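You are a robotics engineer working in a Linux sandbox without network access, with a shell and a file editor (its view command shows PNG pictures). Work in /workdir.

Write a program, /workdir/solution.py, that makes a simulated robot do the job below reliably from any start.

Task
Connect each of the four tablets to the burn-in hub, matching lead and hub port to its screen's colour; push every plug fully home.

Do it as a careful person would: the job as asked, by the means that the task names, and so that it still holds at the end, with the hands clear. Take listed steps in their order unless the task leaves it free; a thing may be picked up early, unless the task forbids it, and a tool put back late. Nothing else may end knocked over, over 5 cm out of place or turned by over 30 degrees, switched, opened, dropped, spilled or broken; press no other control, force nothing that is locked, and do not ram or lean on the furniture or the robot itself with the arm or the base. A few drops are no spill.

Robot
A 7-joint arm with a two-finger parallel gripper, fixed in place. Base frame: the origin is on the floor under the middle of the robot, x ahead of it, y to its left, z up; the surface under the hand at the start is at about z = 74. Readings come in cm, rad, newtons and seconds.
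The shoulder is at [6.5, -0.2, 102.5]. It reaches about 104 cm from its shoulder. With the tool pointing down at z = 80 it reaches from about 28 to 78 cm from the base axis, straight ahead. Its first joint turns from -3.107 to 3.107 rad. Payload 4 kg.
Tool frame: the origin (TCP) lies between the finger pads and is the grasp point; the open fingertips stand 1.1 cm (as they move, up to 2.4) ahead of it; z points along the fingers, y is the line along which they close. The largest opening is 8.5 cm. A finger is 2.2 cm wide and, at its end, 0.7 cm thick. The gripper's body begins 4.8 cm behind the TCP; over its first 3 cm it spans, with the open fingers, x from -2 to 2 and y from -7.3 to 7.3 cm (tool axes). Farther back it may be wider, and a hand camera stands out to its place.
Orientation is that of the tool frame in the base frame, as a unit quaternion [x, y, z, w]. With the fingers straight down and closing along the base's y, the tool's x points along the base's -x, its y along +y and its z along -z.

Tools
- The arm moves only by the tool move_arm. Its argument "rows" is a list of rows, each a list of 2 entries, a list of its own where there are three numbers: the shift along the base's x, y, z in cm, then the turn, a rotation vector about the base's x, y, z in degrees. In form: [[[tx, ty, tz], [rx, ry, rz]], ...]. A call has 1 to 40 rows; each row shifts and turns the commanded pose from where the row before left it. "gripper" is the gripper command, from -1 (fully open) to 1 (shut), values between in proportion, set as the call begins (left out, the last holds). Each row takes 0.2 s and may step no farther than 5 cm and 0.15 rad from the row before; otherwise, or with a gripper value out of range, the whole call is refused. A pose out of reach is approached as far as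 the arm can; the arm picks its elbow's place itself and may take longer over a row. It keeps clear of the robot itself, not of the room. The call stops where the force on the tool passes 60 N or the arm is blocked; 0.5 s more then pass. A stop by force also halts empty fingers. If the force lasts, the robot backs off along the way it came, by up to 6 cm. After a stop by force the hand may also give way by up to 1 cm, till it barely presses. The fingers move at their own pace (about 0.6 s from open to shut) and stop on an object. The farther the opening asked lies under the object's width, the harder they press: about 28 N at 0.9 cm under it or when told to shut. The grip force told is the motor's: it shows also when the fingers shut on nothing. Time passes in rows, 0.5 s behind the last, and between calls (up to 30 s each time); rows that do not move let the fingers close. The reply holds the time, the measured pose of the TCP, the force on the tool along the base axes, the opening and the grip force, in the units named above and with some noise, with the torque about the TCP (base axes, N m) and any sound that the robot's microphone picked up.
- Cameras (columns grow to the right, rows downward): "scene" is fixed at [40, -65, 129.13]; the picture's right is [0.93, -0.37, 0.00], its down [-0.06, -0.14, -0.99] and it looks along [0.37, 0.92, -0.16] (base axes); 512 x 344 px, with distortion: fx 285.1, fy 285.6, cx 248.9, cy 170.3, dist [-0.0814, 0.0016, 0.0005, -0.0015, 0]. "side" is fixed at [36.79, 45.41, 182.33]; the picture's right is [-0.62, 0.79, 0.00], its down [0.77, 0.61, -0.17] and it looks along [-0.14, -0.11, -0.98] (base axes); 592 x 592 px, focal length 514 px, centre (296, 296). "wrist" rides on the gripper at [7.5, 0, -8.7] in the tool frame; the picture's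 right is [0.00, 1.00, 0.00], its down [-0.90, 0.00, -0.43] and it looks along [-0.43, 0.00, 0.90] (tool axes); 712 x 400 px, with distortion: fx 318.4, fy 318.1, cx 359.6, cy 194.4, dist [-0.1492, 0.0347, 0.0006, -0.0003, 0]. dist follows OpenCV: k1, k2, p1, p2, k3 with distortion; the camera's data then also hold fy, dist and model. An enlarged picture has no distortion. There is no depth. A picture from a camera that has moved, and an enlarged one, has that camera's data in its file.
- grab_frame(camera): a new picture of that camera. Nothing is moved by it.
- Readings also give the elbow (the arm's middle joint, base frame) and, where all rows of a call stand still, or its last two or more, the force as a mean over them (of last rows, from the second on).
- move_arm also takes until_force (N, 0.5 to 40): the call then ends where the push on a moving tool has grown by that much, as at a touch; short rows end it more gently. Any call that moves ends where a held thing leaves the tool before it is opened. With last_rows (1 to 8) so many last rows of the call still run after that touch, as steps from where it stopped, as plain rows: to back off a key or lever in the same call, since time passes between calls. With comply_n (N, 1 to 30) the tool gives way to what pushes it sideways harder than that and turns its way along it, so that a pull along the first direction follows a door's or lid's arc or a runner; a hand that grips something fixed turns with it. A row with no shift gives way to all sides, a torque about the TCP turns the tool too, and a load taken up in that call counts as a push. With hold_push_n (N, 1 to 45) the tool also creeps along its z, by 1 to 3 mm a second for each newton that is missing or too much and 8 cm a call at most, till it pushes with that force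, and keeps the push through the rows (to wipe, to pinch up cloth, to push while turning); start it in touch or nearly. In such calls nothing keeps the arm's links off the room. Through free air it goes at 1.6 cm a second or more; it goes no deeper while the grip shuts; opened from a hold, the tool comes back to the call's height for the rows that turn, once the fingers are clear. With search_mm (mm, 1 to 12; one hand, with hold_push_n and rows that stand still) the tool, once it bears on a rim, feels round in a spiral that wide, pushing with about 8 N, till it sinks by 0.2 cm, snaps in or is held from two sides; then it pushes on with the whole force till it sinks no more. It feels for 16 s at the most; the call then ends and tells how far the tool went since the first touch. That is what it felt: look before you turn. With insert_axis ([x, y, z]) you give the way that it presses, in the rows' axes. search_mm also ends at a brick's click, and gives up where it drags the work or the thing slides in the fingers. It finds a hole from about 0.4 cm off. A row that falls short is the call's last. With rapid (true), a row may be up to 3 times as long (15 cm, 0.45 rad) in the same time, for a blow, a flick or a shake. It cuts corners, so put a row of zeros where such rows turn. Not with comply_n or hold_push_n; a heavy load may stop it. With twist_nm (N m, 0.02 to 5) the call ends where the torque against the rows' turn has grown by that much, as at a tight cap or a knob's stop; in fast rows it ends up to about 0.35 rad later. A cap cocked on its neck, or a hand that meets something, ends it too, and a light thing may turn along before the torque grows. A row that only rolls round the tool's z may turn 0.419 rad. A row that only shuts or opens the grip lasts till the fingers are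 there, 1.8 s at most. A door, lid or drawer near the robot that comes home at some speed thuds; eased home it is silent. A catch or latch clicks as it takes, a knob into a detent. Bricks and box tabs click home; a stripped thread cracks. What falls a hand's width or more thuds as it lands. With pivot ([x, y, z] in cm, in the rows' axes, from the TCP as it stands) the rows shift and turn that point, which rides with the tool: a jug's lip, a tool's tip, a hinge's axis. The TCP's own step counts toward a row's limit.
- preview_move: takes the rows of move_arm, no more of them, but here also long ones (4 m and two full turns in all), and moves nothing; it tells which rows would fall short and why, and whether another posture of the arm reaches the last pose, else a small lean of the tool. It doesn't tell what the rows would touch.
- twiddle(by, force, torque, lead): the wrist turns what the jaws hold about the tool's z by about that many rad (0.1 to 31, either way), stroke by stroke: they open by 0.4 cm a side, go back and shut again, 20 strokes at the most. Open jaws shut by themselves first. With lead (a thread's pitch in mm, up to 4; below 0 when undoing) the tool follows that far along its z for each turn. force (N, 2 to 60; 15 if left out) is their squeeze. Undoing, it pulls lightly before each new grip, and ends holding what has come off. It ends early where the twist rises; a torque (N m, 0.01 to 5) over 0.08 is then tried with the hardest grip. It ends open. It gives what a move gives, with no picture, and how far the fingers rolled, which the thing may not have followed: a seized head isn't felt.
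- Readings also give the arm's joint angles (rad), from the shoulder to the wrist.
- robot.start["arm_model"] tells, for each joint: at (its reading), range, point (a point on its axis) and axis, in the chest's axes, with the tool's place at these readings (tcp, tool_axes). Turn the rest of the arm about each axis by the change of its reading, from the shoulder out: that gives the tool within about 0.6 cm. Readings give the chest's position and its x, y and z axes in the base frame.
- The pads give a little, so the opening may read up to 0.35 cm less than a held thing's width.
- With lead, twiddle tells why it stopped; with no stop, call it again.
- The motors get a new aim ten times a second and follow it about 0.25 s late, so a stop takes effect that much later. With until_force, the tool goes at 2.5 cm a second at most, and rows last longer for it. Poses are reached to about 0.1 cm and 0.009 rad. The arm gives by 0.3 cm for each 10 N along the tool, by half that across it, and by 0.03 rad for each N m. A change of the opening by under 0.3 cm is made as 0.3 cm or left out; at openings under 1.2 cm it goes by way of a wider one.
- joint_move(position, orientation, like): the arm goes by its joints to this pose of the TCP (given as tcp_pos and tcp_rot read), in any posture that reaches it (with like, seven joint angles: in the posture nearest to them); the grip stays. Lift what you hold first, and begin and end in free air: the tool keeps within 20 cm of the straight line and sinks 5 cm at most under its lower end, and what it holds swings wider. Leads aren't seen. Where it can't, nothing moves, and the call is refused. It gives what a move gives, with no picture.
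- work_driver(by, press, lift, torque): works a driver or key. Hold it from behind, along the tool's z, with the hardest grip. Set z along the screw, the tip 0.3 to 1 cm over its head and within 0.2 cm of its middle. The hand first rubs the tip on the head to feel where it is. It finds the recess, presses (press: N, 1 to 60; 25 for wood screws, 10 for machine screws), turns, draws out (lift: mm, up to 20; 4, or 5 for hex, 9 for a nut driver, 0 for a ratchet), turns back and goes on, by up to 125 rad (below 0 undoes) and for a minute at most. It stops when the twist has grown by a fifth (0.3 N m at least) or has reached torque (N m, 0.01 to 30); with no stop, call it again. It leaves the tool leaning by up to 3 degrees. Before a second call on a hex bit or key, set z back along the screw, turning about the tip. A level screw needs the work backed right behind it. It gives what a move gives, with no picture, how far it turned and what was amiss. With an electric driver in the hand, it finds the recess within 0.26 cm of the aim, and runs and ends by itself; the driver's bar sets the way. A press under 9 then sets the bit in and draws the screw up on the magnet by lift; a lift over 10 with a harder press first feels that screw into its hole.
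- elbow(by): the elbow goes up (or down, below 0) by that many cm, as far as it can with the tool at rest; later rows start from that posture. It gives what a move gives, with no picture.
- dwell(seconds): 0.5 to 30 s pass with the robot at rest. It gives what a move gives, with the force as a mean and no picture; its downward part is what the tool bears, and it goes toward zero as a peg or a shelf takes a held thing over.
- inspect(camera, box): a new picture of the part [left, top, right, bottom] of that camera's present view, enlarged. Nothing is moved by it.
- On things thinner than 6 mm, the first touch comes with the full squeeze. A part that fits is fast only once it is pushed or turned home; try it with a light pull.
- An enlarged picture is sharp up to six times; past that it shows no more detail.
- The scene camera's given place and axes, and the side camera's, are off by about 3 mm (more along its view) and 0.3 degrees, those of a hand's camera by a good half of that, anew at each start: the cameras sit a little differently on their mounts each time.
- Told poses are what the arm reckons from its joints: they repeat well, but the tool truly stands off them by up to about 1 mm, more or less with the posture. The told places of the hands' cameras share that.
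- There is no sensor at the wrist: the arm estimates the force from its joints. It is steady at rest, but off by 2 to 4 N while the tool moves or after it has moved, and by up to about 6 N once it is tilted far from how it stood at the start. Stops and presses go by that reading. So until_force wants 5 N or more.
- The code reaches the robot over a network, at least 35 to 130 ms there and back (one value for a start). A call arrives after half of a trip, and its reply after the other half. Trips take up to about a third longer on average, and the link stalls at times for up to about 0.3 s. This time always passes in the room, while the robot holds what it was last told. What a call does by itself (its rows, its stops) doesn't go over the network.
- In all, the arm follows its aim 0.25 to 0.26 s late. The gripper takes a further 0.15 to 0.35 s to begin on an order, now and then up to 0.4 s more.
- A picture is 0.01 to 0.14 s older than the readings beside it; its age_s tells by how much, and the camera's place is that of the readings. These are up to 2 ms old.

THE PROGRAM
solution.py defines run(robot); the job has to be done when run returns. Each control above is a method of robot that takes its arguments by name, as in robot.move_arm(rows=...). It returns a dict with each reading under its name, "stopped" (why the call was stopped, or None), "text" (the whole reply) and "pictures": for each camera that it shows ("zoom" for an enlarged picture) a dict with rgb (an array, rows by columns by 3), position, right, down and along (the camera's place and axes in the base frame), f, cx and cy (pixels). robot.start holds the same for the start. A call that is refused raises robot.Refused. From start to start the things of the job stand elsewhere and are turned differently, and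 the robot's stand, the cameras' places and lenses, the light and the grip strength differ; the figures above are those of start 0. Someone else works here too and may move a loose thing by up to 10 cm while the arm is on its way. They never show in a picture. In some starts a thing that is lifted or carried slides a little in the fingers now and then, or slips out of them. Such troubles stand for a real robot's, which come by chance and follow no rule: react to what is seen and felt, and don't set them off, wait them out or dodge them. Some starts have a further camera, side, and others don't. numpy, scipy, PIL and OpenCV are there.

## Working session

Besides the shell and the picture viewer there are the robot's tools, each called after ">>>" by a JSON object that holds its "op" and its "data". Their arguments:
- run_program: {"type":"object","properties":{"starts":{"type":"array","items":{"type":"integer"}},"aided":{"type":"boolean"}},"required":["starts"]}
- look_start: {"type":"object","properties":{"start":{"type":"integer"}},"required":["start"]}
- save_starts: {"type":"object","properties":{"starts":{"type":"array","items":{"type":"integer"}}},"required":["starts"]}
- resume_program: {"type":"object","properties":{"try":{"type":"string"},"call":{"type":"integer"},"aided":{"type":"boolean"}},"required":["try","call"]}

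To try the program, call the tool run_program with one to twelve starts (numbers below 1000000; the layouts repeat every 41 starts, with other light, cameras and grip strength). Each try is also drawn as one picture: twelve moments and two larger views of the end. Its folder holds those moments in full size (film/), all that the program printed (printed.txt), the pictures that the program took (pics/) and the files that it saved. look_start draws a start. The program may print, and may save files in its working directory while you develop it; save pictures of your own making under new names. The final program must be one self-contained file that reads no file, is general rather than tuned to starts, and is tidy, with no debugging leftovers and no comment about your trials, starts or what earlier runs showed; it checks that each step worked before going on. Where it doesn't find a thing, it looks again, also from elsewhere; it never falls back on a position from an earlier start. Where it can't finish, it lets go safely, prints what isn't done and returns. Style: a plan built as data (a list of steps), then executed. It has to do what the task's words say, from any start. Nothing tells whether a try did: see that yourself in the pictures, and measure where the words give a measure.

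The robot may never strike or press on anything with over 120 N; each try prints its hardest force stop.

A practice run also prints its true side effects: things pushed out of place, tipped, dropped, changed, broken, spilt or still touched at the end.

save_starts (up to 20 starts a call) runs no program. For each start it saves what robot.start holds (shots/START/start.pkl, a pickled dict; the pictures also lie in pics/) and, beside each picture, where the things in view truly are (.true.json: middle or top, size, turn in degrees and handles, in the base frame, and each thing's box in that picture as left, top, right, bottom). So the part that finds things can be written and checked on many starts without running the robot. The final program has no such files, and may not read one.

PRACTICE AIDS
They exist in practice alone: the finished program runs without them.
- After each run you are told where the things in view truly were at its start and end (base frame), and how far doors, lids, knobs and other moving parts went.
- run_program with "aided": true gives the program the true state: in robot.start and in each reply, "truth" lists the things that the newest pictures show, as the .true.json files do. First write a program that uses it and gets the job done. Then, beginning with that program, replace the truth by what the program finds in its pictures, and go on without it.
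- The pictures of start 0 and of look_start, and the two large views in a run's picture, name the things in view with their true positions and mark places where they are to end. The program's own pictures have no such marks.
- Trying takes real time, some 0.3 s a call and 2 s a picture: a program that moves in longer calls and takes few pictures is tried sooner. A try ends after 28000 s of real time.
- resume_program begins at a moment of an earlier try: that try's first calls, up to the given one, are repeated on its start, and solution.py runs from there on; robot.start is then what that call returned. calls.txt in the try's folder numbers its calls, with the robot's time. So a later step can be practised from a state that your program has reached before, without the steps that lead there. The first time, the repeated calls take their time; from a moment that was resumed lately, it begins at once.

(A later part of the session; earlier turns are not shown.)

```bash
cd /workdir; cat src/6_job.py
```

```text
# ---------------------------------------------------------------- the job

VIEWPOINTS = [(13, 0, 0.2), (15, 0, -0.1), (11, 22, 0.1), (11, -22, 0.1)]       # out, left, pitch
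AIMS = [(0, 0), (0, 0), (0, -0.15), (0, 0.15), (0.12, 0), (-0.12, 0)]           # left, up
FLUSH = 0.04                # a plug that stands out farther than this is not fully home


class Job:
    """The steps of the job, and what is known so far."""

    def __init__(self, robot):
        self.hand = Hand(robot)
        self.rack = None
        self.chart = None           # the table as last seen from high above
        self.pushed = set()         # colour and kind of the plugs that may be in their ports
        self.seated = set()         # and of those that were seen to be fully home
        self.put_off = set()        # and of those that have waited for another lead once
        self.awkward = Counter()    # how often each plug was found crowded or on its edge
        self.shoves = 0             # how often a plug was shoved
        self.held = None            # the plug in the fingers, in tool axes

    # ---- steps

    def locate(self):
        """Find the rack, tell its ports by colour and learn where the camera and the table are."""
        hand = self.hand
        rack = find_rack(hand)
        log('rough', rack.origin, np.degrees(rack.heading), {k[0]: (round(float(rack.aside(v.place)), 2), round(np.degrees(wrap(v.heading - rack.heading)), 1)) for k, v in rack.ports.items()})  #DEV
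        read_hub(hand, rack)
        calibrate_camera(hand, rack)
        self.rack = rack
        self.survey()
        spots = free_spots(self.chart, rack, rack.origin)
        grips = (Grip.at(spot, rack.table, bearing(spot), 0) for spot in spots)
        grip = next((grip for grip in grips if grip.reached), None)
        if grip is None:
            raise Trouble("there is no free place on the table")
        hand.move(grip.raised(1.5), gap=2)
        error = self.feel_table(3) - rack.table
        hand.shift(10 * UP)
        log('touch', error)  #DEV
        if abs(error) > 1.1:
            raise Trouble("the table was not where the pictures put it")
        hand.mount[2] -= error
        rack.lift(error)
        self.survey()

    def connect(self, key):
        """Take a plug from the table, laying it clear first if need be, and push it home."""
        if key in self.pushed and self.confirm(key):
            return
        for _ in range(5):
            if self.take(key):
                self.insert(key)
                return self.check(key)
        raise Trouble("the plug could not be laid clear for a grip")

    def check(self, key):
        if key not in self.pushed or not self.confirm(key):
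            raise Trouble("the plug is not in its port")

    def withdraw(self):
        """Raise the open hand clear of everything."""
        if self.rack is not None:
            self.hand.move(self.overview(*VIEWPOINTS[0]), gap=FULL_GAP)

    # ---- looking

    def plugs_in_ports(self):
        return [self.rack.ports[key] for key in self.pushed]

    def loose_kinds(self, colour):
        return [kind for kind in KINDS if (colour, kind) not in self.pushed]

    def anchor(self, plug):
        """Where the other end of that plug's lead is plugged in, or None."""
        other = plug.colour, WIDE if plug.kind is SMALL else SMALL
        return self.rack.ports[other].place if other in self.pushed else None

    def overview(self, out, left, pitch):
        return self.hand.eye_pose(self.rack.point(out, left, 46), attitude(self.rack.heading, pitch))

    def survey(self, viewpoint=VIEWPOINTS[0]):
        """Chart the table in front of the rack from high above."""
        hand, rack, (out, left, pitch) = self.hand, self.rack, viewpoint
        hand.move(self.overview(*viewpoint), gap=FULL_GAP)
        if max(abs(hand.joints[2]), abs(hand.joints[4])) > 0.35:
            hand.reset_posture(*self.overview(*viewpoint))
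        views = [hand.look_at(rack.point(out + ahead - 45 * (pitch - 0.2), left + aside, 0), 2.3)
                 for aside in (-34, 0, 34) for ahead in (-8, 10)]
        self.chart = Chart(views, rack.point(22, 0, 0.3), rack.heading, 64, 24, 0.12)
        keep('chart', self.chart)  #DEV

    def glimpse_plugs(self, colour):
        """The loose plugs of that colour, as they show from where the table was charted."""
        kinds = self.loose_kinds(colour)
        plugs = [match_plug(self.hand.look_at(seed, 6), self.rack, colour, kinds, seed, 1.2)
                 for seed in plug_seeds(self.chart, self.rack, colour, self.plugs_in_ports())[:4]]
        return sorted(filter(None, plugs), key=lambda plug: -plug.quality)

    def surroundings(self, view, point):
        chart = Chart([view], np.append(point[:2], self.rack.table + 0.25), 0, 6, 6, 0.05)
        return Surroundings(chart, self.rack, self.plugs_in_ports())

    def find_plug(self, colour, kind):
        """Find a loose plug and hover over it. Returns it and its surroundings."""
        hand, rack = self.hand, self.rack
        for viewpoint in VIEWPOINTS:
            self.survey(viewpoint)
            for glimpse in sorted(self.glimpse_plugs(colour), key=lambda plug: plug.kind is not kind):
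                self.travel(choose_grip(glimpse, rack).hover(), gap=kind.width + 1.2)
                view = hand.look_at(glimpse.middle, 2.4)
                keep('hover', view)  #DEV
                plug = match_plug(view, rack, colour, self.loose_kinds(colour), glimpse.middle, 1.5)
                if plug and plug.kind is kind:
                    return plug, self.surroundings(view, plug.middle)
        raise Trouble("the plug was not found")

    def look_in_hand(self):
        """Measure anew how the plug sits in the fingers."""
        hand = self.hand
        guess = self.held.in_room(hand)
        view = hand.look_at(guess.point(-0.9), 3.6)
        plug = fit_held(view, guess, hand)
        log('  held', plug.colour, plug.kind.name, (plug.place - guess.place) @ plug_axes(guess.heading), 'tip', (plug.point(plug.kind.nose) - guess.point(plug.kind.nose)) @ plug_axes(guess.heading), np.degrees(Rotation.from_matrix(guess.axes.T @ plug.axes).as_rotvec()).round(1), round(plug.quality, 2))  #DEV
        keep('held', (view, guess, plug, hand.tcp, hand.axes, hand.gap))  #DEV
        if plug.quality > 0.6:
            self.held = plug.in_tool(hand)
        if plug.quality <= 0.6 or not sits_well(self.held):
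            raise Trouble("the plug has slid in the fingers")

    def look_in_port(self, key):
        """The plug as it sits in its port, or None."""
        hand, port = self.hand, self.rack.ports[key]
        self.travel(reaching(port.point(-6) + 7.5 * UP, port.heading, least=0.1))
        port = measure_port(hand.look(), self.rack, key)
        view = hand.look_at(port.middle, 3.6)
        plug = refine_plug(view, port, [0.4, 0.1, 0.1, 0.03, 0.02, 0.01], [1.0, 0.4, 0.15, 0.1, 0.08])
        log('CHECK', key[0], key[1].name, (plug.place - port.place) @ port.axes, np.degrees(plug.heading - port.heading).round(2), round(plug.quality, 2))  #DEV
        keep('seat', (view, port, plug, hand.tcp, hand.axes, hand.gap))  #DEV
        return plug if plug.quality > 0.5 else None

    def confirm(self, key):
        """See whether a plug is in its port, and press it home if it stands out or askew."""
        self.seated.discard(key)
        for attempt in range(3):
            plug = self.look_in_port(key)
            if plug is None:
                self.pushed.discard(key)
                return False
            port = self.rack.ports[key]
            proud = (port.place - plug.place) @ port.axes[:, 0]
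            if proud < FLUSH and (attempt or abs(wrap(plug.heading - port.heading)) < 0.05):
                self.seated.add(key)
                return True
            self.press_home(replace(port, place=port.point(-proud)), port)
        raise Trouble("the plug would not go fully home")

    # ---- handling

    def travel(self, pose, **options):
        """Go to a pose by a way that passes over the rack and the leads."""
        hand, safe = self.hand, self.rack.table + HUB_HEIGHT + 2 + FINGERTIP
        way = [(np.append(tcp[:2], max(tcp[2], safe)), axes) for tcp, axes in ((hand.tcp, hand.axes), pose)]
        hand.move(*way, pose, rest=2, **options)

    def feel_table(self, most):
        """Lower the fingers gently onto the table; returns the height of their lowest edge."""
        if not self.hand.shift(-most * UP, step=0.08, until_force=6)["stopped"]:
            raise Trouble("the table was not felt")
        return self.hand.lowest

    def take(self, key):
        """Pick a plug up for its port, or else move it to a better place and return False."""
        plug, around = self.find_plug(*key)
        over = [colour for colour in leads_over(self.chart, plug) if self.loose_kinds(colour)]
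        if over and key not in self.put_off:
            self.put_off.add(key)
            raise Buried(over)
        grip = choose_grip(plug, self.rack)
        opening = None if plug.on_edge or around.covered(plug) else around.opening(plug, grip)
        log('plug', plug.middle, 'out', round(self.rack.out(plug.middle), 1), 'left', round(self.rack.aside(plug.middle), 1), 'head', round(np.degrees(wrap(plug.heading - self.rack.heading))), 'edge', plug.on_edge, 'pitch', angles_of(grip.axes)[1].round(2), 'direct', grip.direct, 'covered', around.covered(plug), opening and round(opening, 1))  #DEV
        if opening is None:
            self.free(plug, around)
            return False
        self.close_on(grip, opening, plug.kind.width)
        self.lift(plug)
        if not grip.direct:
            self.lay_down()
        return grip.direct

    def free(self, plug, around):
        """Move a plug that can't be gripped as it lies. The means take turns at going first."""
        turn = self.awkward[plug.key] % 4
        self.awkward[plug.key] += 1
        means = [self.draw_clear, self.lift_aside] if turn % 2 else [self.lift_aside, self.draw_clear]
        to_tip = plug.on_edge and not around.covered(plug)
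        means.insert(0 if to_tip or turn == 3 else 2, self.shove)
        if not any(mean(plug, around) for mean in means):
            raise Trouble("there is no room for the fingers at the plug or its cord")

    def lift_aside(self, plug, around):
        """Take a plug by its upper half, over the cords beside it, and lay it elsewhere;
        but let it lie if one of them has come between the fingers."""
        if plug.on_edge or around.covered(plug) or around.overhung(plug):
            return False
        for noses, spot in product((True, False), (plug.middle, plug.place)):
            grip = body_grip(plug, spot, self.rack.table + HIGH[plug.kind])
            opening = grip and around.opening(plug, grip, cords=False, noses=noses)
            if opening:
                log('HIGH', noses, spot is plug.place, opening)  #DEV
                self.close_on(grip, opening, plug.kind.width)
                view = self.hand.look_at(plug.middle, 3.6)
                keep('hover', view)  #DEV
                if self.surroundings(view, plug.middle).covered(plug):
                    log('CORD_IN_FINGERS')  #DEV
                    self.release()
                else:
                    self.lift(plug)
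                    self.lay_down()
                return True
        return False

    def shove(self, plug, around):
        """Push a plug along with the shut fingers, from its nose or from a side. One that stands
        on its edge is pushed near its top, so that it falls flat."""
        hand, kind = self.hand, plug.kind
        height = self.rack.table + (0.7 * kind.width if plug.on_edge else HIGH[kind])
        ways = [(level(plug.heading + side * np.pi / 2), kind.width / 2 + FINGER_THICK) for side in (1, -1)]
        if not plug.on_edge:
            ways.insert(0, (-level(plug.heading), kind.length / 2 + kind.nose + PAD_HALF))
        first = self.shoves % len(ways)
        taken = around.round_plug(plug, cords=False)
        for way, touch in ways[first:] + ways[:first]:
            start = any_grip(plug.middle - (touch + 0.5) * way, height, plug.heading, (0, np.pi))
            end = start and replace(start, tcp=start.tcp + 4.5 * way)
            if (start and around.has_room(start, 0, taken) and comfortable(*end.raised())
                    and 3.5 < self.rack.out(plug.middle + 4 * way) < 26):
                log('SHOVE', way @ plug_axes(plug.heading))  #DEV
                self.shoves += 1
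                hand.move(start.raised(2), gap=0, rest=3)
                hand.move(start.raised(), end.raised(), step=0.3, until_force=8)
                hand.shift(-0.4 * way + 5 * UP, step=1.5)
                return True
        return False

    def close_on(self, grip, opening, width):
        """Come down to a grip and close on a thing of that width."""
        hand = self.hand
        hand.move(grip.raised(2), gap=opening, rest=2)
        hand.move(grip.raised(), step=0.3, until_force=12)
        hand.wait(4, gap=0)
        log('  grip gap', hand.gap, hand.tcp - grip.tcp, hand.force)  #DEV
        if abs(hand.gap - width) > 0.2:
            hand.wait(3, gap=opening)
            raise Trouble("the fingers did not close on the plug alone")

    def carry(self, *poses):
        """Move with something in the fingers; where its cord catches, go back and set it down."""
        hand = self.hand
        start, gap = (hand.tcp, hand.axes), hand.gap
        try:
            hand.move(*poses, step=1.0, until_force=12)
        except Trouble:
            if hand.gap > gap / 2:
                hand.move(start, step=1.5)
                self.set_down()
                raise
        if hand.gap <= gap / 2:
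            self.held = None
            raise Trouble("it slipped out of the fingers")

    def lift(self, plug):
        """Lift a plug on the table that the fingers have closed on, and note how it sits in them."""
        hand, kind = self.hand, plug.kind
        heading = angles_of(hand.axes)[0]
        heading += np.pi * (abs(wrap(plug.heading - heading)) > np.pi / 2)
        middle = plug.middle - hand.axes[:, 1] * ((plug.middle - hand.tcp) @ hand.axes[:, 1])
        middle[2] = self.rack.table + kind.height / 2 - 0.03
        self.held = replace(plug, place=middle + kind.length / 2 * level(heading),
                            axes=plug_axes(heading)).in_tool(hand)
        self.carry((hand.tcp + CARRY * UP, hand.axes))

    def lay_down(self):
        """Lay the held plug on a free place, if possible one where it can be taken for its port."""
        hand, rack = self.hand, self.rack
        plug, anchor = self.held.in_room(hand), self.anchor(self.held)
        heading, pitch, _ = angles_of(hand.axes)
        spots = [spot for spot in free_spots(self.chart, rack, hand.tcp)
                 if anchor is None or np.linalg.norm(spot - anchor) < LEAD_REACH][:300]
        for choosy, turn, spot in product((True, False), (0, 0.8, -0.8, 1.6, -1.6), spots):
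            grip = Grip.at(spot, rack.table + LOW, heading + rack.heading - plug.heading + turn, pitch)
            laid = (Plug(*plug.key, spot + along * level(rack.heading + turn), plug_axes(rack.heading + turn))
                    for along in (-1, 3))
            if grip.reached and (not choosy or all(grip_for_port(there, rack) for there in laid)):
                log('LAY', rack.out(grip.tcp).round(1), rack.aside(grip.tcp).round(1), choosy, turn)  #DEV
                self.carry((np.append(hand.tcp[:2], max(hand.tcp[2], grip.tcp[2] + CARRY)), hand.axes),
                           grip.raised(CARRY))
                break
        self.set_down()

    def set_down(self):
        """Lower what is held to the table and let go."""
        hand = self.hand
        lowest = hand.lowest - 0.1
        if self.held is not None:
            lowest = min(lowest, np.vstack(self.held.in_room(hand).parts())[:, 2].min())
        hand.shift(min(self.rack.table + 0.1 - lowest, 0) * UP, step=0.3, until_force=8)
        self.release()

    def release(self):
        """Open the fingers a little and raise them."""
        self.hand.wait(4, gap=self.hand.gap + 1.1)
        self.held = None
        self.hand.shift(5 * UP, step=1.5)

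    def draw_clear(self, plug, around):
        """Pinch a plug's cord, as near the plug as can be, and draw it out from among the leads."""
        hand, rack = self.hand, self.rack
        cord, table = trace_cord(self.chart, plug), Surroundings(self.chart, rack, around.seated)
        keep('cord', (self.chart, plug, cord))  #DEV
        for count in range(4, len(cord)):
            spot = cord[count - 1]
            grip = table.pinch(plug, spot)
            goal = grip and choose_pull(self.chart, rack, cord[:count], grip, self.anchor(plug))
            if goal:
                self.travel(grip.hover(), gap=PINCH_OPENING)
                grip = self.surroundings(hand.look_at(spot, 2.4), spot).pinch(plug, spot)
                if grip:
                    break
        else:
            return False
        log('DRAW', count, 'from', (grip.tcp - plug.middle) @ plug_axes(plug.heading), 'by', (goal.tcp - grip.tcp) @ plug_axes(plug.heading))  #DEV
        hand.move(grip.raised(2), grip.raised(0.7), step=1.5)
        if self.feel_table(1.2) > rack.table + 0.25:
            raise Trouble("the fingers came down on something")
        hand.shift(0.08 * UP)
        hand.wait(5, gap=0)
        log('  pinch gap', hand.gap)  #DEV
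        if not 0.08 < hand.gap < 0.45:
            raise Trouble("the fingers did not close on the cord alone")
        self.carry(grip.raised(1.2), goal.raised(1.0), goal.raised())
        self.release()
        return True

    def offer(self, port, out, up=0.0):
        """The pose that has the held plug level and facing the port, its tip that far out and up."""
        along = self.held.axes[:, 0]
        axes = attitude(port.heading, np.arctan2(along[2], along[0]))
        return port.point(-out) + up * UP - axes @ self.held.point(self.held.kind.nose), axes

    def insert(self, key):
        """Carry the held plug to its port, push it in and let go."""
        hand, rack = self.hand, self.rack
        self.carry(self.offer(rack.ports[key], 3.2, 3))
        port = measure_port(hand.look(), rack, key)
        for left, up in AIMS:
            hand.move(self.offer(port, 1.7, 1.5), step=1.5, rest=2)
            self.look_in_hand()
            port = measure_port(hand.look(), rack, key)
            aim = replace(port, place=port.place + port.axes @ [0, left, up])
            hand.move(self.offer(aim, 0.9, 1), self.offer(aim, 0.75), step=0.7)
            if self.push(aim) > 0.35:
                self.pushed.add(key)
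                return self.release()
            hand.shift(-1.5 * port.axes[:, 0], step=0.5)
        raise Trouble("the plug would not go in")

    def push(self, port):
        """Push the held plug in step by step, steering till it has entered, until it snaps or
        sticks; then ease off. Returns how deep it went."""
        hand, inward = self.hand, port.axes[:, 0]

        def progress():
            offset = self.held.in_room(hand).point(port.kind.nose) - port.place
            return offset @ inward, offset - (offset @ inward) * inward

        (depth, miss), resting, snapped = progress(), hand.force, False
        asked = depth
        while depth < port.kind.nose + 0.4:
            reply = hand.shift(0.2 * inward - (0.5 * miss if depth < 0 else 0))
            asked += 0.2
            depth, miss = progress()
            log('  push', round(asked, 2), round(depth, 3), ((hand.force - resting) @ port.axes).round(1), (miss @ port.axes)[1:], 'SNAP' * ('snap' in reply['text']))  #DEV
            force = (resting - hand.force) @ inward
            stuck = asked - depth > np.clip(0.15 + 3 * depth, 0.45, 2.4) or force > 45
            if snapped or stuck or reply["stopped"] or np.linalg.norm(miss) > 0.4:
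                break
            snapped = "snap" in reply["text"]
        if not reply["stopped"]:
            hand.shift((depth - asked + 0.05) * inward, step=0.3)
        return port.kind.nose if snapped else depth

    def press_home(self, plug, port):
        """Take a new, straight hold of a plug that stands in its port, and push it on."""
        grip = direct_grip(plug, plug.place[2] - plug.kind.height / 2, min(port_pitches(port), default=0))
        self.travel(grip.raised(4), gap=plug.kind.width + 1)
        self.close_on(grip, plug.kind.width + 1, plug.kind.width)
        self.held = plug.in_tool(self.hand)
        self.push(port)
        self.release()

    def let_go(self):
        """Lay down whatever is in the fingers and raise the hand."""
        if self.held is not None and self.hand.gap > 0.15:
            with suppress(Trouble):
                return self.lay_down()
        self.release()


# ---------------------------------------------------------------- the plan

TRIES = 6


@dataclass(frozen=True)
class Step:
    """One step of the plan: a method of Job, and the colour and kind of the plug it is for."""
    action: str
    key: tuple = None

    def __str__(self):
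        return f"{self.action} the {self.key[1].name} {self.key[0]} plug" if self.key else self.action

    def run(self, job):
        return getattr(job, self.action)(*([self.key] if self.key else []))


def build_plan(job):
    """The plugs nearest the hub go first, before cords come to hang over them; but a wide plug
    goes ahead of its small one where that would drag it along. At the end all are checked."""
    rack, rank = job.rack, {}
    for colour in COLOURS:
        seen = {plug.kind: plug.middle for plug in reversed(job.glimpse_plugs(colour))}
        for kind in KINDS:
            rank[colour, kind] = np.linalg.norm(seen[kind] - rack.origin) if kind in seen else np.inf
        if WIDE in seen and np.linalg.norm(seen[WIDE] - rack.ports[colour, SMALL].place) > LEAD_REACH:
            rank[colour, WIDE] = min(rank[colour, WIDE], rank[colour, SMALL] - 0.01)
    keys = sorted(rank, key=rank.get)
    log('plan', [(c, k.name, round(min(99, float(rank[c, k])))) for c, k in keys])  #DEV
    along_rack = sorted(keys, key=lambda key: rack.aside(rack.ports[key].place))
    return [Step("connect", key) for key in keys] + [Step("check", key) for key in along_rack]


def execute(job, plan):
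    """Run the steps and tell whether all worked in the end. A buried plug waits for the leads
    over it, and so does the small plug that would drag it along. A step that fails is tried
    again, in turn at once and after the other plugs, and then all plugs are checked anew."""
    queue, failures = list(plan), Counter()
    checks = [step for step in plan if step.action == "check"]
    while queue:
        step = queue.pop(0)
        log('==', step, failures[step.key])  #DEV
        try:
            step.run(job)
        except Buried as buried:
            log('BURIED', buried)  #DEV
            count = max((i + 1 for i, other in enumerate(queue)
                         if other.action == "connect" and other.key[0] in buried.colours), default=0)
            waiting = (step.key, (step.key[0], SMALL))
            queue[:count] = sorted([step] + queue[:count], key=lambda other: other.key in waiting)
        except (Trouble, job.hand.robot.Refused) as trouble:
            log('TROUBLE', trouble)  #DEV
            print(f"A try to {step} failed: {trouble}.")
            job.let_go()
            failures[step.key] += 1
            if failures[step.key] < TRIES:
                work = [other for other in queue if other not in checks]
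                again = [Step("connect", step.key) if step.key else step]
                queue = (again + work if failures[step.key] % 2 else work + again) + checks
            if isinstance(trouble, PortLost) and step.key:
                queue.insert(0, Step("locate"))
    return max(failures.values(), default=0) < TRIES


def run(robot):
    job = Job(robot)
    if execute(job, [Step("locate")]):
        execute(job, build_plan(job))
    execute(job, [Step("withdraw")])
    missing = [f"{kind.name} {colour}" for colour, kind in product(COLOURS, KINDS)
               if (colour, kind) not in job.seated]
    print(f"Not done; these plugs are not home: {', '.join(missing)}." if missing
          else "All eight plugs are home.")
```

```bash
cd /workdir; cut -c1-170 runs/036_start342/calls.txt | awk 'NR>=270 && NR<=520' | grep -v "inspect" | head -220; ls runs/036_start342/pics | wc -l
```

```text
277 320.9 s move_arm
279 322.8 s move_arm
280 325.0 s move_arm
281 326.8 s move_arm
282 329.4 s move_arm
283 342.3 s move_arm
284 342.4 s grab_frame
285 343.8 s move_arm
287 344.1 s grab_frame
288 345.7 s move_arm
289 346.5 s move_arm
290 347.4 s move_arm
291 348.2 s move_arm
292 349.0 s move_arm
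293 349.8 s move_arm
294 350.6 s move_arm
295 351.4 s move_arm
296 352.2 s move_arm
297 353.0 s move_arm
298 353.8 s move_arm
299 354.6 s move_arm
300 355.6 s move_arm
301 357.4 s move_arm
302 358.8 s move_arm
303 360.6 s move_arm
304 360.7 s grab_frame
306 363.3 s move_arm
314 369.1 s move_arm
316 370.8 s move_arm
317 373.0 s move_arm
318 374.8 s move_arm
320 377.6 s move_arm
321 381.7 s move_arm
322 385.3 s move_arm
323 386.9 s move_arm
324 388.4 s move_arm
325 391.2 s move_arm
333 396.8 s move_arm
335 398.5 s move_arm
336 400.7 s move_arm
337 402.6 s move_arm
338 405.2 s move_arm
339 408.9 s move_arm
340 409.0 s grab_frame
341 410.4 s move_arm
343 410.8 s grab_frame
344 412.5 s move_arm
345 413.3 s move_arm
346 414.1 s move_arm
347 414.9 s move_arm
348 415.7 s move_arm
349 416.5 s move_arm
350 417.3 s move_arm
351 418.1 s move_arm
352 418.9 s move_arm
353 419.7 s move_arm
354 420.5 s move_arm
355 421.5 s move_arm
356 423.3 s move_arm
357 424.7 s move_arm
358 426.5 s move_arm
359 426.6 s grab_frame
361 429.4 s move_arm
369 435.3 s move_arm
371 437.1 s move_arm
372 439.3 s move_arm
373 441.1 s move_arm
374 443.7 s move_arm
375 453.5 s move_arm
376 453.6 s grab_frame
377 455.1 s move_arm
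379 455.3 s grab_frame
380 457.0 s move_arm
381 457.8 s move_arm
382 458.6 s move_arm
383 459.4 s move_arm
384 460.2 s move_arm
385 461.0 s move_arm
386 461.8 s move_arm
387 462.6 s move_arm
388 463.4 s move_arm
389 464.2 s move_arm
390 465.0 s move_arm
391 465.8 s move_arm
392 466.8 s move_arm
393 468.6 s move_arm
394 470.0 s move_arm
395 471.8 s move_arm
396 471.9 s grab_frame
398 474.5 s move_arm
399 474.6 s grab_frame
401 476.6 s move_arm
402 478.0 s move_arm
403 481.0 s move_arm
411 487.1 s move_arm
413 490.6 s move_arm
420 494.0 s move_arm
427 498.2 s move_arm
435 503.5 s move_arm
437 506.8 s move_arm
439 509.1 s move_arm
440 512.5 s move_arm
441 513.3 s move_arm
442 515.3 s move_arm
443 520.6 s move_arm
444 522.5 s move_arm
445 523.9 s move_arm
446 526.9 s move_arm
457 530.5 s move_arm
465 534.1 s move_arm
472 538.3 s move_arm
483 542.0 s move_arm
484 543.5 s move_arm
485 545.6 s move_arm
496 549.3 s move_arm
504 552.8 s move_arm
511 557.3 s move_arm
754
```

```bash
cd /workdir; cat src/1_base.py src/3_rack.py
```

```text
"""Connect four tablets to the burn-in hub, each with the lead of its screen's colour.

Everything is found with the wrist camera. The hand works with that camera ahead of the
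fingers, so that it sees the nose of the plug it holds. Lengths are in cm, angles in rad.
"""
from collections import Counter
from contextlib import suppress
from dataclasses import dataclass, replace
from itertools import product

import cv2
import numpy as np
from scipy import ndimage
from scipy.spatial.transform import Rotation

import sys  #DEV
log = keep = lambda *a, **k: None  #DEV
UP = np.array([0.0, 0.0, 1.0])
COLOURS = ("red", "green", "blue", "yellow")

# The robot.
SHOULDER = np.array([6.5, -0.2, 102.5])
UPPER_ARM, FOREARM, WRIST_TO_TCP = 42.1, 31.4, 30.9
FINGERTIP = 2.38            # ahead of the TCP, with the fingers nearly shut
PAD_HALF = 1.1              # half a finger's width
FINGER_THICK = 0.7
FULL_GAP = 8.5
LEFTMOST = 1.15             # facing farther left, the raised arm comes near the post on its stand

# The rack. Heights are over the table; "back" is behind the front that the ports are in.
TABLE_ABOUT = 74.0
PORT_HEIGHT, SCREEN_HEIGHT, HUB_HEIGHT = 3.1, 3.6, 5.6
PORT_PITCH = 3.6
RACK_HALF_WIDTH = 43.0
LABEL_BACK, LABEL_HALF = 1.47, (1.21, 1.405)
SCREEN_BACK, SCREEN_HALF = 11.8, (10.52, 6.5)


class Trouble(Exception):
    """A step did not work; the text says why."""


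class PortLost(Trouble):
    """A port is not where it was last seen."""


class Buried(Trouble):
    """Leads of these colours lie over a plug or its cord and are better moved first."""

    def __init__(self, colours):
        super().__init__(f"it lies under the {' and '.join(colours)} lead")
        self.colours = colours


# ---------------------------------------------------------------- geometry

def wrap(angle):
    return (angle + np.pi) % (2 * np.pi) - np.pi


def unit(v):
    return v / np.linalg.norm(v, axis=-1, keepdims=True)


def level(heading):
    """The level unit vector with that heading."""
    return np.array([np.cos(heading), np.sin(heading), 0.0])


def heading_of(v):
    return float(np.arctan2(v[1], v[0]))


def bearing(point):
    return heading_of(point - SHOULDER)


def attitude(heading, pitch=0.0, roll=0.0):
    """Tool axes with the camera toward the heading; pitch tips the fingers that way."""
    return Rotation.from_euler("ZXY", [heading, roll, -pitch]).as_matrix() * [1, -1, -1]


def angles_of(axes):
    heading, roll, pitch = Rotation.from_matrix(axes * [1, -1, -1]).as_euler("ZXY")
    return np.array([heading, -pitch, roll])


def wrist_of(tcp, axes):
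    return tcp - WRIST_TO_TCP * axes[:, 2]


def posture(tcp, axes):
    """Roughly the joint angles for that pose with the elbow up, and the wrist's distance."""
    wrist = wrist_of(tcp, axes) - SHOULDER
    span, facing = np.linalg.norm(wrist), heading_of(wrist)
    elbow = np.arccos(np.clip((span ** 2 - UPPER_ARM ** 2 - FOREARM ** 2) / (2 * UPPER_ARM * FOREARM), -1, 1))
    lean = np.arccos(wrist[2] / span) - np.arcsin(FOREARM * np.sin(elbow) / span)
    bend = np.pi - lean - elbow - np.arcsin(axes[:, 2] @ level(facing))
    return np.array([facing, lean, 0, elbow, 0, bend, wrap(angles_of(axes)[0] - facing)]), span


def comfortable(tcp, axes):
    """Whether the arm holds that pose with room to spare and its wrist well bent."""
    joints, span = posture(tcp, axes)
    twist = np.arctan2(abs(axes[:, 2] @ level(joints[0] + np.pi / 2)), joints[5])
    return 27.5 < span < 71 and joints[5] > 0.15 and abs(joints[6]) + twist < 2.9


# ---------------------------------------------------------------- pictures

class View:
    """A picture and its camera; offset is how far that camera sits from its told place."""

    def __init__(self, picture, offset=0.0):
        self.rgb = picture.get("rgb")
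        self.position = np.asarray(picture["position"], float) + offset
        self.axes = np.array([picture["right"], picture["down"], picture["along"]], float)
        self.focal = np.array([picture["f"], picture.get("fy", picture["f"])])
        self.centre = np.array([picture["cx"], picture["cy"]]) - 0.5
        self.dist = picture.get("dist")

    def project(self, points):
        """Pixels of these points; far outside the picture where the camera can't see them."""
        local = (np.asarray(points, float) - self.position) @ self.axes.T
        depth = np.maximum(local[..., 2], 1e-3)
        x, y = local[..., 0] / depth, local[..., 1] / depth
        r2 = x * x + y * y
        if self.dist is not None:
            k1, k2, p1, p2, k3 = self.dist
            scale = 1 + r2 * (k1 + r2 * (k2 + r2 * k3))
            x, y = (x * scale + 2 * p1 * x * y + p2 * (r2 + 2 * x * x),
                    y * scale + p1 * (r2 + 2 * y * y) + 2 * p2 * x * y)
        pixels = np.stack([x, y], -1) * self.focal + self.centre
        return np.where((r2 < 3.2)[..., None], pixels, -1e4)

    def inside(self, pixels, margin=1.0):
        height, width = self.rgb.shape[:2]
        return ((pixels >= margin) & (pixels <= np.array([width, height]) - 1 - margin)).all(-1)

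    def sample(self, pixels, image=None):
        """The picture's values at a grid of pixels."""
        pixels = pixels.astype(np.float32)
        return cv2.remap(self.rgb if image is None else image, pixels[..., 0], pixels[..., 1],
                         cv2.INTER_LINEAR, borderMode=cv2.BORDER_REPLICATE)

    def clear_of_hand(self, points):
        """Which points are in the picture and ahead of the fingertips in it."""
        local = (points - self.position) @ self.axes.T
        return self.inside(self.project(points)) & (local[..., 1] < 0.095 * local[..., 2])


def plane_grid(origin, across, along, half_across, half_along, step):
    """Points on a plane, row by row: columns run with across, rows with along."""
    a = np.arange(-round(half_across / step), round(half_across / step) + 1) * step
    b = np.arange(-round(half_along / step), round(half_along / step) + 1) * step
    return origin + a[None, :, None] * across + b[:, None, None] * along


HUES = {"red": 0.0, "yellow": 62.0, "green": 155.0, "blue": 232.0}


def chroma(rgb, backdrop):
    """Colour as a complex number, zero at the backdrop's colour however bright that is."""
    logs = np.log(rgb.astype(np.float32) + 6) - np.log(backdrop + 6).astype(np.float32)
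    red, green, blue = np.moveaxis(logs, -1, 0)
    return red - (green + blue) / 2 + 0.866j * (green - blue)


def colour_masks(rgb, backdrop, least):
    """For each colour, where the picture has it with at least that strength, less its blur."""
    tint = chroma(rgb, backdrop)
    strength = np.abs(tint) * (rgb.max(-1) > 35)
    strong = strength > np.maximum(least, 0.4 * cv2.dilate(np.minimum(strength, 1.5), np.ones((7, 7))))
    return {colour: strong & (np.abs(wrap(np.angle(tint) - np.radians(hue))) < 0.5)
            for colour, hue in HUES.items()}


def backdrop_of(rgb):
    """The colour of the light, dull surface that fills most of the picture."""
    pixels = rgb.reshape(-1, 3)[::7].astype(np.float32)
    top = pixels.max(1)
    dull = top - pixels.min(1) < 0.5 * top
    if dull.sum() < 50:
        return np.full(3, 170.0)
    return np.median(pixels[dull & (top >= np.percentile(top[dull], 40))], axis=0)


# ---------------------------------------------------------------- the arm

class Hand:
    """The arm, its gripper and its camera."""

    def __init__(self, robot):
        self.robot = robot
        self.mount = np.zeros(3)        # how far the camera sits from its told place, in tool axes
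        self.note(robot.start)
        camera = robot.start["pictures"]["wrist"]
        self.lens = {key: camera[key] for key in ("f", "fy", "cx", "cy", "dist") if key in camera}
        self.frame_size = np.array(camera["rgb"].shape[1::-1])
        self.camera_place = (np.asarray(camera["position"]) - self.tcp) @ self.axes
        self.camera_axes = np.array([camera[key] for key in ("right", "down", "along")]) @ self.axes

    def note(self, reply):
        self.tcp = np.array(reply["tcp_pos"], float)
        self.axes = Rotation.from_quat(reply["tcp_rot"]).as_matrix()
        self.force = np.array(reply["wrist_force"], float)
        self.gap = float(reply["finger_gap"])
        self.joints = np.array(reply["joint angles"], float)
        return reply

    def rows(self, rows, gap=None, **options):
        """Run rows of (shift, turn); gap is the opening asked of the fingers."""
        if gap is not None:
            options["gripper"] = float(np.clip(1 - 2 * gap / FULL_GAP, -1, 1))
        rows = [[[float(x) for x in shift], [float(x) for x in np.degrees(turn)]]
                for shift, turn in rows]
        for first in range(0, len(rows), 40):
            reply = self.note(self.robot.move_arm(rows=rows[first:first + 40], **options))
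            if reply["stopped"]:
                break
        return reply

    def wait(self, count=2, gap=None):
        return self.rows([(np.zeros(3), np.zeros(3))] * count, gap)

    def shift(self, by, step=3.0, rest=0, gap=None, **options):
        count = max(1, int(np.ceil(np.linalg.norm(by) / step)))
        return self.rows([(by / count, np.zeros(3))] * count + [(np.zeros(3), np.zeros(3))] * rest,
                         gap, **options)

    def path(self, poses, step):
        """Rows through these poses, turning the way that keeps the last joint in its range."""
        tcp, angles = self.tcp, angles_of(self.axes)
        facing = bearing(wrist_of(tcp, self.axes)) + self.joints[4] + self.joints[6]
        angles[0] = facing + wrap(angles[0] - facing)
        rows, axes = [], self.axes
        for goal, goal_axes in poses:
            goal_angles = angles_of(goal_axes)
            facing = bearing(wrist_of(goal, goal_axes))
            goal_angles[0] = facing + wrap(goal_angles[0] - facing)
            turn = goal_angles - angles
            count = int(np.ceil(max(np.linalg.norm(goal - tcp) / step,
                                    np.linalg.norm(turn) / 0.125, 1e-6)))
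            for i in range(1, count + 1):
                following = attitude(*(angles + turn * i / count))
                rows.append(((goal - tcp) / count, Rotation.from_matrix(following @ axes.T).as_rotvec()))
                axes = following
            tcp, angles = goal, goal_angles
        return rows

    def move(self, *poses, step=4.0, rest=1, gap=None, **options):
        """Go through these (tcp, axes) poses and check that the last one was reached."""
        rows = self.path(poses, step) + [(np.zeros(3), np.zeros(3))] * rest
        reply = self.rows(rows, gap, **options)
        goal, axes = poses[-1]
        turn = Rotation.from_matrix(axes @ self.axes.T).magnitude()
        if reply["stopped"] or np.linalg.norm(goal - self.tcp) > 0.8 or turn > 0.06:
            raise Trouble(f"the arm fell short of its aim ({reply['stopped'] or 'out of reach'})")
        return reply

    def reset_posture(self, tcp, axes):
        """Go to a pose high over the table with the elbow up and the wrist unwound."""
        try:
            self.note(self.robot.joint_move(
                position=tcp.tolist(), orientation=Rotation.from_matrix(axes).as_quat().tolist(),
                like=posture(tcp, axes)[0].tolist()))
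        except self.robot.Refused:
            log('joint_move refused', sys.exc_info()[1], self.joints)  #DEV
            self.move((tcp, axes))
            self.note(self.robot.elbow(by=20))
        self.move((tcp, axes))

    def eye_pose(self, eye, axes):
        """The pose with these tool axes that has the camera at the eye."""
        return eye - axes @ self.camera_place, axes

    def in_line_with_fingers(self, eye, points):
        """Which lines of sight through these points meet a finger, before or behind them."""
        eye, points = (eye - self.tcp) @ self.axes, (points - self.tcp) @ self.axes
        half = np.array([PAD_HALF + 0.05, FINGER_THICK / 2 + 0.15, 2.05])
        middles = (np.array([0, side * (self.gap + FINGER_THICK) / 2, FINGERTIP - 2]) for side in (-1, 1))
        return np.any([crosses_box(eye, points, middle, half) for middle in middles], axis=0)

    @property
    def lowest(self):
        """The height of the fingertips' lowest edge."""
        return (self.tcp[2] + FINGERTIP * self.axes[2, 2] - PAD_HALF * abs(self.axes[2, 0])
                - (self.gap / 2 + FINGER_THICK) * abs(self.axes[2, 1]))

    def view(self, picture):
        return View(picture, self.axes @ self.mount)

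    def look(self):
        return self.view(self.robot.grab_frame(camera="wrist")["pictures"]["wrist"])

    def look_at(self, point, zoom):
        """An enlarged picture round that point."""
        right, down, along = self.camera_axes @ self.axes.T
        camera = self.view(dict(self.lens, position=self.tcp + self.axes @ self.camera_place,
                                right=right, down=down, along=along))
        half = self.frame_size / (2 * zoom)
        middle = np.clip(camera.project(point), half, self.frame_size - half)
        box = [int(x) for x in np.concatenate([middle - half, middle + half])]
        return self.view(self.robot.inspect(camera="wrist", box=box)["pictures"]["zoom"])


# ---------------------------------------------------------------- the rack

class Rack:
    """Where the rack stands: origin is the middle of its front, at the ports' height.
    ports holds, for each plug's colour and kind, that plug as it is to sit when fully home."""

    def __init__(self, origin, heading):
        self.origin, self.heading, self.ports = origin, heading, {}

    @property
    def inward(self):
        return level(self.heading)

    @property
    def left(self):
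        return level(self.heading + np.pi / 2)

    @property
    def table(self):
        return self.origin[2] - PORT_HEIGHT

    def point(self, out, left, height):
        """The point that far in front of the rack, to the left, and over the table."""
        return self.origin - out * self.inward + left * self.left + (height - PORT_HEIGHT) * UP

    def out(self, points):
        return (self.origin - points) @ self.inward

    def aside(self, points):
        return (points - self.origin) @ self.left

    def set_port(self, colour, kind, place, heading):
        self.ports[colour, kind] = Plug(colour, kind, place, plug_axes(heading))

    def move_port(self, key, place, heading):
        """Put a port right; the hub's other ports go along with it."""
        old = self.ports[key]
        for other in [(colour, WIDE) for colour in COLOURS] if old.kind is WIDE else [key]:
            offset = (self.ports[other].place - old.place) @ old.axes
            self.set_port(*other, place + plug_axes(heading) @ offset, heading)

    def lift(self, by):
        self.origin = self.origin + by * UP
        for port in self.ports.values():
            port.place = port.place + by * UP


def find_screens(view):
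    """The screens in a picture from above: colour -> (middle, long way, whether it shows whole)."""
    step = 0.3
    below = np.append(view.position[:2], TABLE_ABOUT + SCREEN_HEIGHT)
    grid = plane_grid(below, level(0), level(np.pi / 2), 90, 90, step)
    pixels = view.project(grid)
    seen = view.inside(pixels)
    well_seen = ndimage.binary_erosion(view.clear_of_hand(grid), iterations=2)
    screens = {}
    for colour, mask in colour_masks(view.sample(pixels), backdrop_of(view.rgb), 0.3).items():
        mask = cv2.morphologyEx((mask & seen).astype(np.uint8), cv2.MORPH_OPEN, np.ones((5, 5)))
        for contour in sorted(cv2.findContours(mask, cv2.RETR_EXTERNAL, cv2.CHAIN_APPROX_NONE)[0],
                              key=cv2.contourArea):
            (column, row), sides, degrees = cv2.minAreaRect(contour)
            short, long = sorted(step * np.array(sides))
            if cv2.contourArea(contour) * step ** 2 > 70 and 7 < short < 16 and long < 26:
                whole = well_seen[contour[:, 0, 1], contour[:, 0, 0]].all() and short > 11.5 and long > 19.5
                way = level(np.radians(degrees + 90 * (sides[1] > sides[0])))
                screens[colour] = grid[round(row), round(column)], way, whole
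    return screens


def rack_by_screens(screens):
    """The rack and the tablets' ports as the screens place them; the hub is mid-row."""
    middles = np.array([middle for middle, _, _ in screens.values()])
    middle = middles.mean(0)
    inward = np.append(np.linalg.svd((middles - middle)[:, :2])[2][1], 0)
    inward *= np.sign(inward @ (middle - SHOULDER))
    drop = (PORT_HEIGHT - SCREEN_HEIGHT) * UP
    rack = Rack(middle - SCREEN_BACK * inward + drop, heading_of(inward))
    for colour, (middle, way, whole) in screens.items():
        askew = whole and abs(way @ rack.left) > 0.05
        way = way * np.sign(way @ inward) if askew else inward
        rack.set_port(colour, SMALL, middle - SCREEN_BACK * way + drop, heading_of(way))
    return rack


def find_rack(hand):
    """Look round from above until all four screens have shown whole."""
    def pose(facing, radius):
        eye = np.append((SHOULDER + radius * level(facing))[:2], TABLE_ABOUT + 50)
        return hand.eye_pose(eye, attitude(facing, 0.55))

    facing = min(bearing(hand.tcp), LEFTMOST)
    hand.reset_posture(*pose(facing, 50))
    glimpsed, whole, rack = {}, {}, None
    for turn, radius in [(0, 50), (0, 54), (0.3, 58), (-0.3, 58), (0.6, 50), (-0.6, 50),
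                         (0, 46), (1.1, 50), (-1.1, 50), (0, 64)]:
        try:
            if rack is None:
                hand.move(pose(min(facing + turn, LEFTMOST), radius), gap=FULL_GAP)
            else:
                hand.move(hand.eye_pose(rack.point(6, 20 * turn, radius), attitude(rack.heading, 0.55)))
        except Trouble:
            continue
        screens = find_screens(hand.look())
        glimpsed.update(screens)
        whole.update({colour: screen for colour, screen in screens.items() if screen[2]})
        log('screens', turn, radius, list(glimpsed), list(whole))  #DEV
        if len(glimpsed) == len(COLOURS):
            rack = rack_by_screens({**glimpsed, **whole})
        elif glimpsed:
            facing = bearing(np.mean([middle for middle, _, _ in glimpsed.values()], axis=0))
        if len(whole) == len(COLOURS):
            break
    if rack is None:
        raise Trouble("the four screens were not all found")
    return rack


def find_labels(view, rack):
    """The coloured labels on top of the hub, one over each port: colour -> middle."""
    step, area = 0.1, 4 * LABEL_HALF[0] * LABEL_HALF[1]
    grid = plane_grid(rack.point(-LABEL_BACK, 0, HUB_HEIGHT), rack.left, rack.inward, 12, 12, step)
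    seen = view.clear_of_hand(grid)
    labels = {}
    for colour, mask in colour_masks(view.sample(view.project(grid)), backdrop_of(view.rgb), 0.2).items():
        _, _, stats, middles = cv2.connectedComponentsWithStats((mask & seen).astype(np.uint8))
        for (_, _, width, depth, count), (column, row) in zip(stats[1:], middles[1:]):
            if count * step ** 2 > 0.7 * area and width * step < 3.6 and depth * step < 3.3:
                labels[colour] = grid[round(row), round(column)]
    return labels


def read_hub(hand, rack):
    """Read the colours and places of the hub's ports off its labels."""
    labels = {}
    for out, left, height in [(2, 0, 15), (4, 3, 19), (0, -3, 19), (6, -5, 13), (3, 6, 13), (8, 0, 25)]:
        try:
            hand.move(reaching(rack.point(out, left, height), rack.heading), rest=2)
        except Trouble:
            continue
        labels.update(find_labels(hand.look(), rack))
        if len(labels) == len(COLOURS):
            break
    else:
        raise Trouble("the hub's four labels were not all found")
    row = sorted(COLOURS, key=lambda colour: rack.aside(labels[colour]))
    heading = heading_of(labels[row[-1]] - labels[row[0]]) - np.pi / 2
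    middle = np.mean(list(labels.values()), axis=0) + (PORT_HEIGHT - HUB_HEIGHT) * UP
    for i, colour in enumerate(row):
        offset = [-LABEL_BACK, (i - 1.5) * PORT_PITCH, 0]
        rack.set_port(colour, WIDE, middle + plug_axes(heading) @ offset, heading)


def marks_outline(rack, port):
    """The edges of the coloured marks over a port, in that port's axes: the hub's four labels
    for a wide plug, the tablet's screen for a small one."""
    if port.kind is WIDE:
        marks = [(colour, (rack.ports[colour, WIDE].place - port.place) @ port.axes
                  + [LABEL_BACK, 0, HUB_HEIGHT - PORT_HEIGHT], LABEL_HALF) for colour in COLOURS]
    else:
        marks = [(port.colour, [SCREEN_BACK, 0, SCREEN_HEIGHT - PORT_HEIGHT], SCREEN_HALF)]
    edges, hues = [], []
    for colour, middle, half in marks:
        for i, sign in ((0, -1), (0, 1), (1, -1), (1, 1)):
            outward = sign * np.eye(3)[i]
            edges.append(straight_edge(middle + half[i] * outward, np.eye(3)[1 - i], half[1 - i] - 0.35,
                                       outward, 0.2))
            hues += [HUES[colour]] * len(edges[-1])
    edges = np.concatenate(edges)
    return edges[:, 0], edges[:, 1], edges[:, 2], np.array(hues)


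def measure_port(view, rack, key):
    """Measure a port by the marks over it, and return it."""
    port = rack.ports[key]
    edges = marks_outline(rack, port)
    x, covariance, share = fit_outline(
        view, lambda *_: edges, lambda x: (x[:3], plug_axes(x[3])),
        np.append(port.place, port.heading), [1.0, 1.0, 0.3, 0.05], [2.0, 1.0, 0.5, 0.2, 0.12, 0.1])
    doubt = np.sqrt(np.trace(covariance[:3, :3]))
    log('  port', key[0], key[1].name, (x[:3] - port.place) @ port.axes, round(np.degrees(wrap(x[3] - port.heading)), 2), round(share, 2), round(doubt, 3))  #DEV
    keep('port', (view, port))  #DEV
    if share < 0.4 or doubt > 0.1:
        raise PortLost(f"the marks over the {port.colour} port could not be measured")
    rack.move_port(key, x[:3], x[3])
    return rack.ports[key]


def calibrate_camera(hand, rack):
    """Measure the hub with the hand spun three ways; the differences tell where the camera sits."""
    key, terms, places = (COLOURS[0], WIDE), [], []
    middle = np.mean([rack.ports[colour, WIDE].place for colour in COLOURS], axis=0)
    tcp, axes = reaching(middle - 2 * rack.inward + 12 * UP, rack.heading)
    for spin in (1.5, 0, -1.5):
        try:
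            hand.move((tcp, axes @ Rotation.from_rotvec([0, 0, spin]).as_matrix()), rest=2)
            places.append(measure_port(hand.look(), rack, key).place)
            terms.append(np.hstack([np.eye(3), -hand.axes[:, :2]]))
        except Trouble:
            continue
    if len(places) < 2:
        raise Trouble("the hub could not be measured")
    x = np.linalg.lstsq(np.vstack(terms), np.concatenate(places), rcond=None)[0]
    log('camera', x[3:], np.vstack(terms) @ x - np.concatenate(places))  #DEV
    rack.lift(x[2] - rack.origin[2])
    rack.move_port(key, x[:3], rack.ports[key].heading)
    rack.origin = rack.origin + rack.inward * np.clip(-rack.out(x[:3]), -1, 1)
    hand.mount[:2] += x[3:]


def reaching(tcp, heading, least=0.0):
    """The pose at that place and heading with the least pitch that the arm holds well."""
    for pitch in least + np.array([0, 0.1, 0.2, 0.3, 0.4, 0.5, 0.6, -0.1, -0.2, -0.3]):
        if comfortable(tcp, attitude(heading, pitch)):
            return tcp, attitude(heading, pitch)
    raise Trouble("a place is out of reach")
```

```bash
cd /workdir; ls runs/036_start342/pics | grep png | awk 'NR>=150 && NR<=260' | tr '\n' ' '; echo; sed -n 300,440p runs/036_start342/calls.txt | tr '\n' ';'
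```

```text
383_zoom.png 384_wrist.png 401_wrist.png 402_zoom.png 404_zoom.png 405_zoom.png 406_zoom.png 407_zoom.png 408_zoom.png 409_zoom.png 410_zoom.png 412_zoom.png 419_wrist.png 421_zoom.png 422_wrist.png 439_wrist.png 440_zoom.png 442_wrist.png 443_zoom.png 448_zoom.png 449_zoom.png 450_zoom.png 451_zoom.png 452_zoom.png 453_zoom.png 454_zoom.png 456_zoom.png 458_zoom.png 459_zoom.png 460_zoom.png 461_zoom.png 462_zoom.png 463_zoom.png 465_zoom.png 466_zoom.png 467_zoom.png 468_zoom.png 469_zoom.png 470_zoom.png 472_zoom.png 473_zoom.png 474_zoom.png 475_zoom.png 476_zoom.png 477_zoom.png 478_zoom.png 481_zoom.png 483_zoom.png 492_zoom.png 493_zoom.png 494_zoom.png 495_zoom.png 496_zoom.png 497_zoom.png 498_zoom.png 499_zoom.png 500_zoom.png 501_zoom.png 504_zoom.png 505_zoom.png 506_zoom.png 507_zoom.png 508_zoom.png 509_zoom.png 510_zoom.png 512_zoom.png 513_zoom.png 514_zoom.png 515_zoom.png 516_zoom.png 517_zoom.png 519_zoom.png 520_zoom.png 521_zoom.png 522_zoom.png 523_zoom.png 524_zoom.png 525_zoom.png 526_zoom.png 527_zoom.png 528_zoom.png 532_zoom.png 533_zoom.png 534_zoom.png 535_zoom.png 536_zoom.png 537_zoom.png 538_zoom.png 539_zoom.png 540_zoom.png 541_zoom.png 543_zoom.png 544_zoom.png 545_zoom.png 546_zoom.png 547_zoom.png 548_zoom.png 549_zoom.png 551_zoom.png 552_zoom.png 553_zoom.png 554_zoom.png 555_zoom.png 556_zoom.png 558_zoom.png 559_zoom.png 560_zoom.png 561_zoom.png 562_zoom.png 563_zoom.png 564_zoom.png 
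300 355.6 s move_arm;301 357.4 s move_arm;302 358.8 s move_arm;303 360.6 s move_arm;304 360.7 s grab_frame;305 360.9 s inspect;306 363.3 s move_arm;307 363.4 s inspect;308 363.5 s inspect;309 363.6 s inspect;310 363.8 s inspect;311 363.9 s inspect;312 364.0 s inspect;313 364.7 s inspect;314 369.1 s move_arm;315 369.2 s inspect;316 370.8 s move_arm;317 373.0 s move_arm;318 374.8 s move_arm;319 374.9 s inspect;320 377.6 s move_arm;321 381.7 s move_arm;322 385.3 s move_arm;323 386.9 s move_arm;324 388.4 s move_arm;325 391.2 s move_arm;326 391.3 s inspect;327 391.4 s inspect;328 391.5 s inspect;329 391.6 s inspect;330 391.7 s inspect;331 391.8 s inspect;332 392.6 s inspect;333 396.8 s move_arm;334 396.9 s inspect;335 398.5 s move_arm;336 400.7 s move_arm;337 402.6 s move_arm;338 405.2 s move_arm;339 408.9 s move_arm;340 409.0 s grab_frame;341 410.4 s move_arm;342 410.7 s inspect;343 410.8 s grab_frame;344 412.5 s move_arm;345 413.3 s move_arm;346 414.1 s move_arm;347 414.9 s move_arm;348 415.7 s move_arm;349 416.5 s move_arm;350 417.3 s move_arm;351 418.1 s move_arm;352 418.9 s move_arm;353 419.7 s move_arm;354 420.5 s move_arm;355 421.5 s move_arm;356 423.3 s move_arm;357 424.7 s move_arm;358 426.5 s move_arm;359 426.6 s grab_frame;360 426.8 s inspect;361 429.4 s move_arm;362 429.5 s inspect;363 429.6 s inspect;364 429.8 s inspect;365 429.9 s inspect;366 430.0 s inspect;367 430.1 s inspect;368 430.8 s inspect;369 435.3 s move_arm;370 435.4 s inspect;371 437.1 s move_arm;372 439.3 s move_arm;373 441.1 s move_arm;374 443.7 s move_arm;375 453.5 s move_arm;376 453.6 s grab_frame;377 455.1 s move_arm;378 455.1 s inspect;379 455.3 s grab_frame;380 457.0 s move_arm;381 457.8 s move_arm;382 458.6 s move_arm;383 459.4 s move_arm;384 460.2 s move_arm;385 461.0 s move_arm;386 461.8 s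 move_arm;387 462.6 s move_arm;388 463.4 s move_arm;389 464.2 s move_arm;390 465.0 s move_arm;391 465.8 s move_arm;392 466.8 s move_arm;393 468.6 s move_arm;394 470.0 s move_arm;395 471.8 s move_arm;396 471.9 s grab_frame;397 472.1 s inspect;398 474.5 s move_arm;399 474.6 s grab_frame;400 474.8 s inspect;401 476.6 s move_arm;402 478.0 s move_arm;403 481.0 s move_arm;404 481.1 s inspect;405 481.2 s inspect;406 481.3 s inspect;407 481.4 s inspect;408 481.6 s inspect;409 481.7 s inspect;410 482.3 s inspect;411 487.1 s move_arm;412 487.2 s inspect;413 490.6 s move_arm;414 490.7 s inspect;415 490.8 s inspect;416 490.9 s inspect;417 491.1 s inspect;418 491.1 s inspect;419 491.3 s inspect;420 494.0 s move_arm;421 494.1 s inspect;422 494.2 s inspect;423 494.3 s inspect;424 494.4 s inspect;425 494.5 s inspect;426 494.6 s inspect;427 498.2 s move_arm;428 498.3 s inspect;429 498.4 s inspect;430 498.5 s inspect;431 498.6 s inspect;432 498.7 s inspect;433 498.8 s inspect;434 499.5 s inspect;435 503.5 s move_arm;436 503.6 s inspect;437 506.8 s move_arm;438 506.9 s inspect;439 509.1 s move_arm;440 512.5 s move_arm;
```

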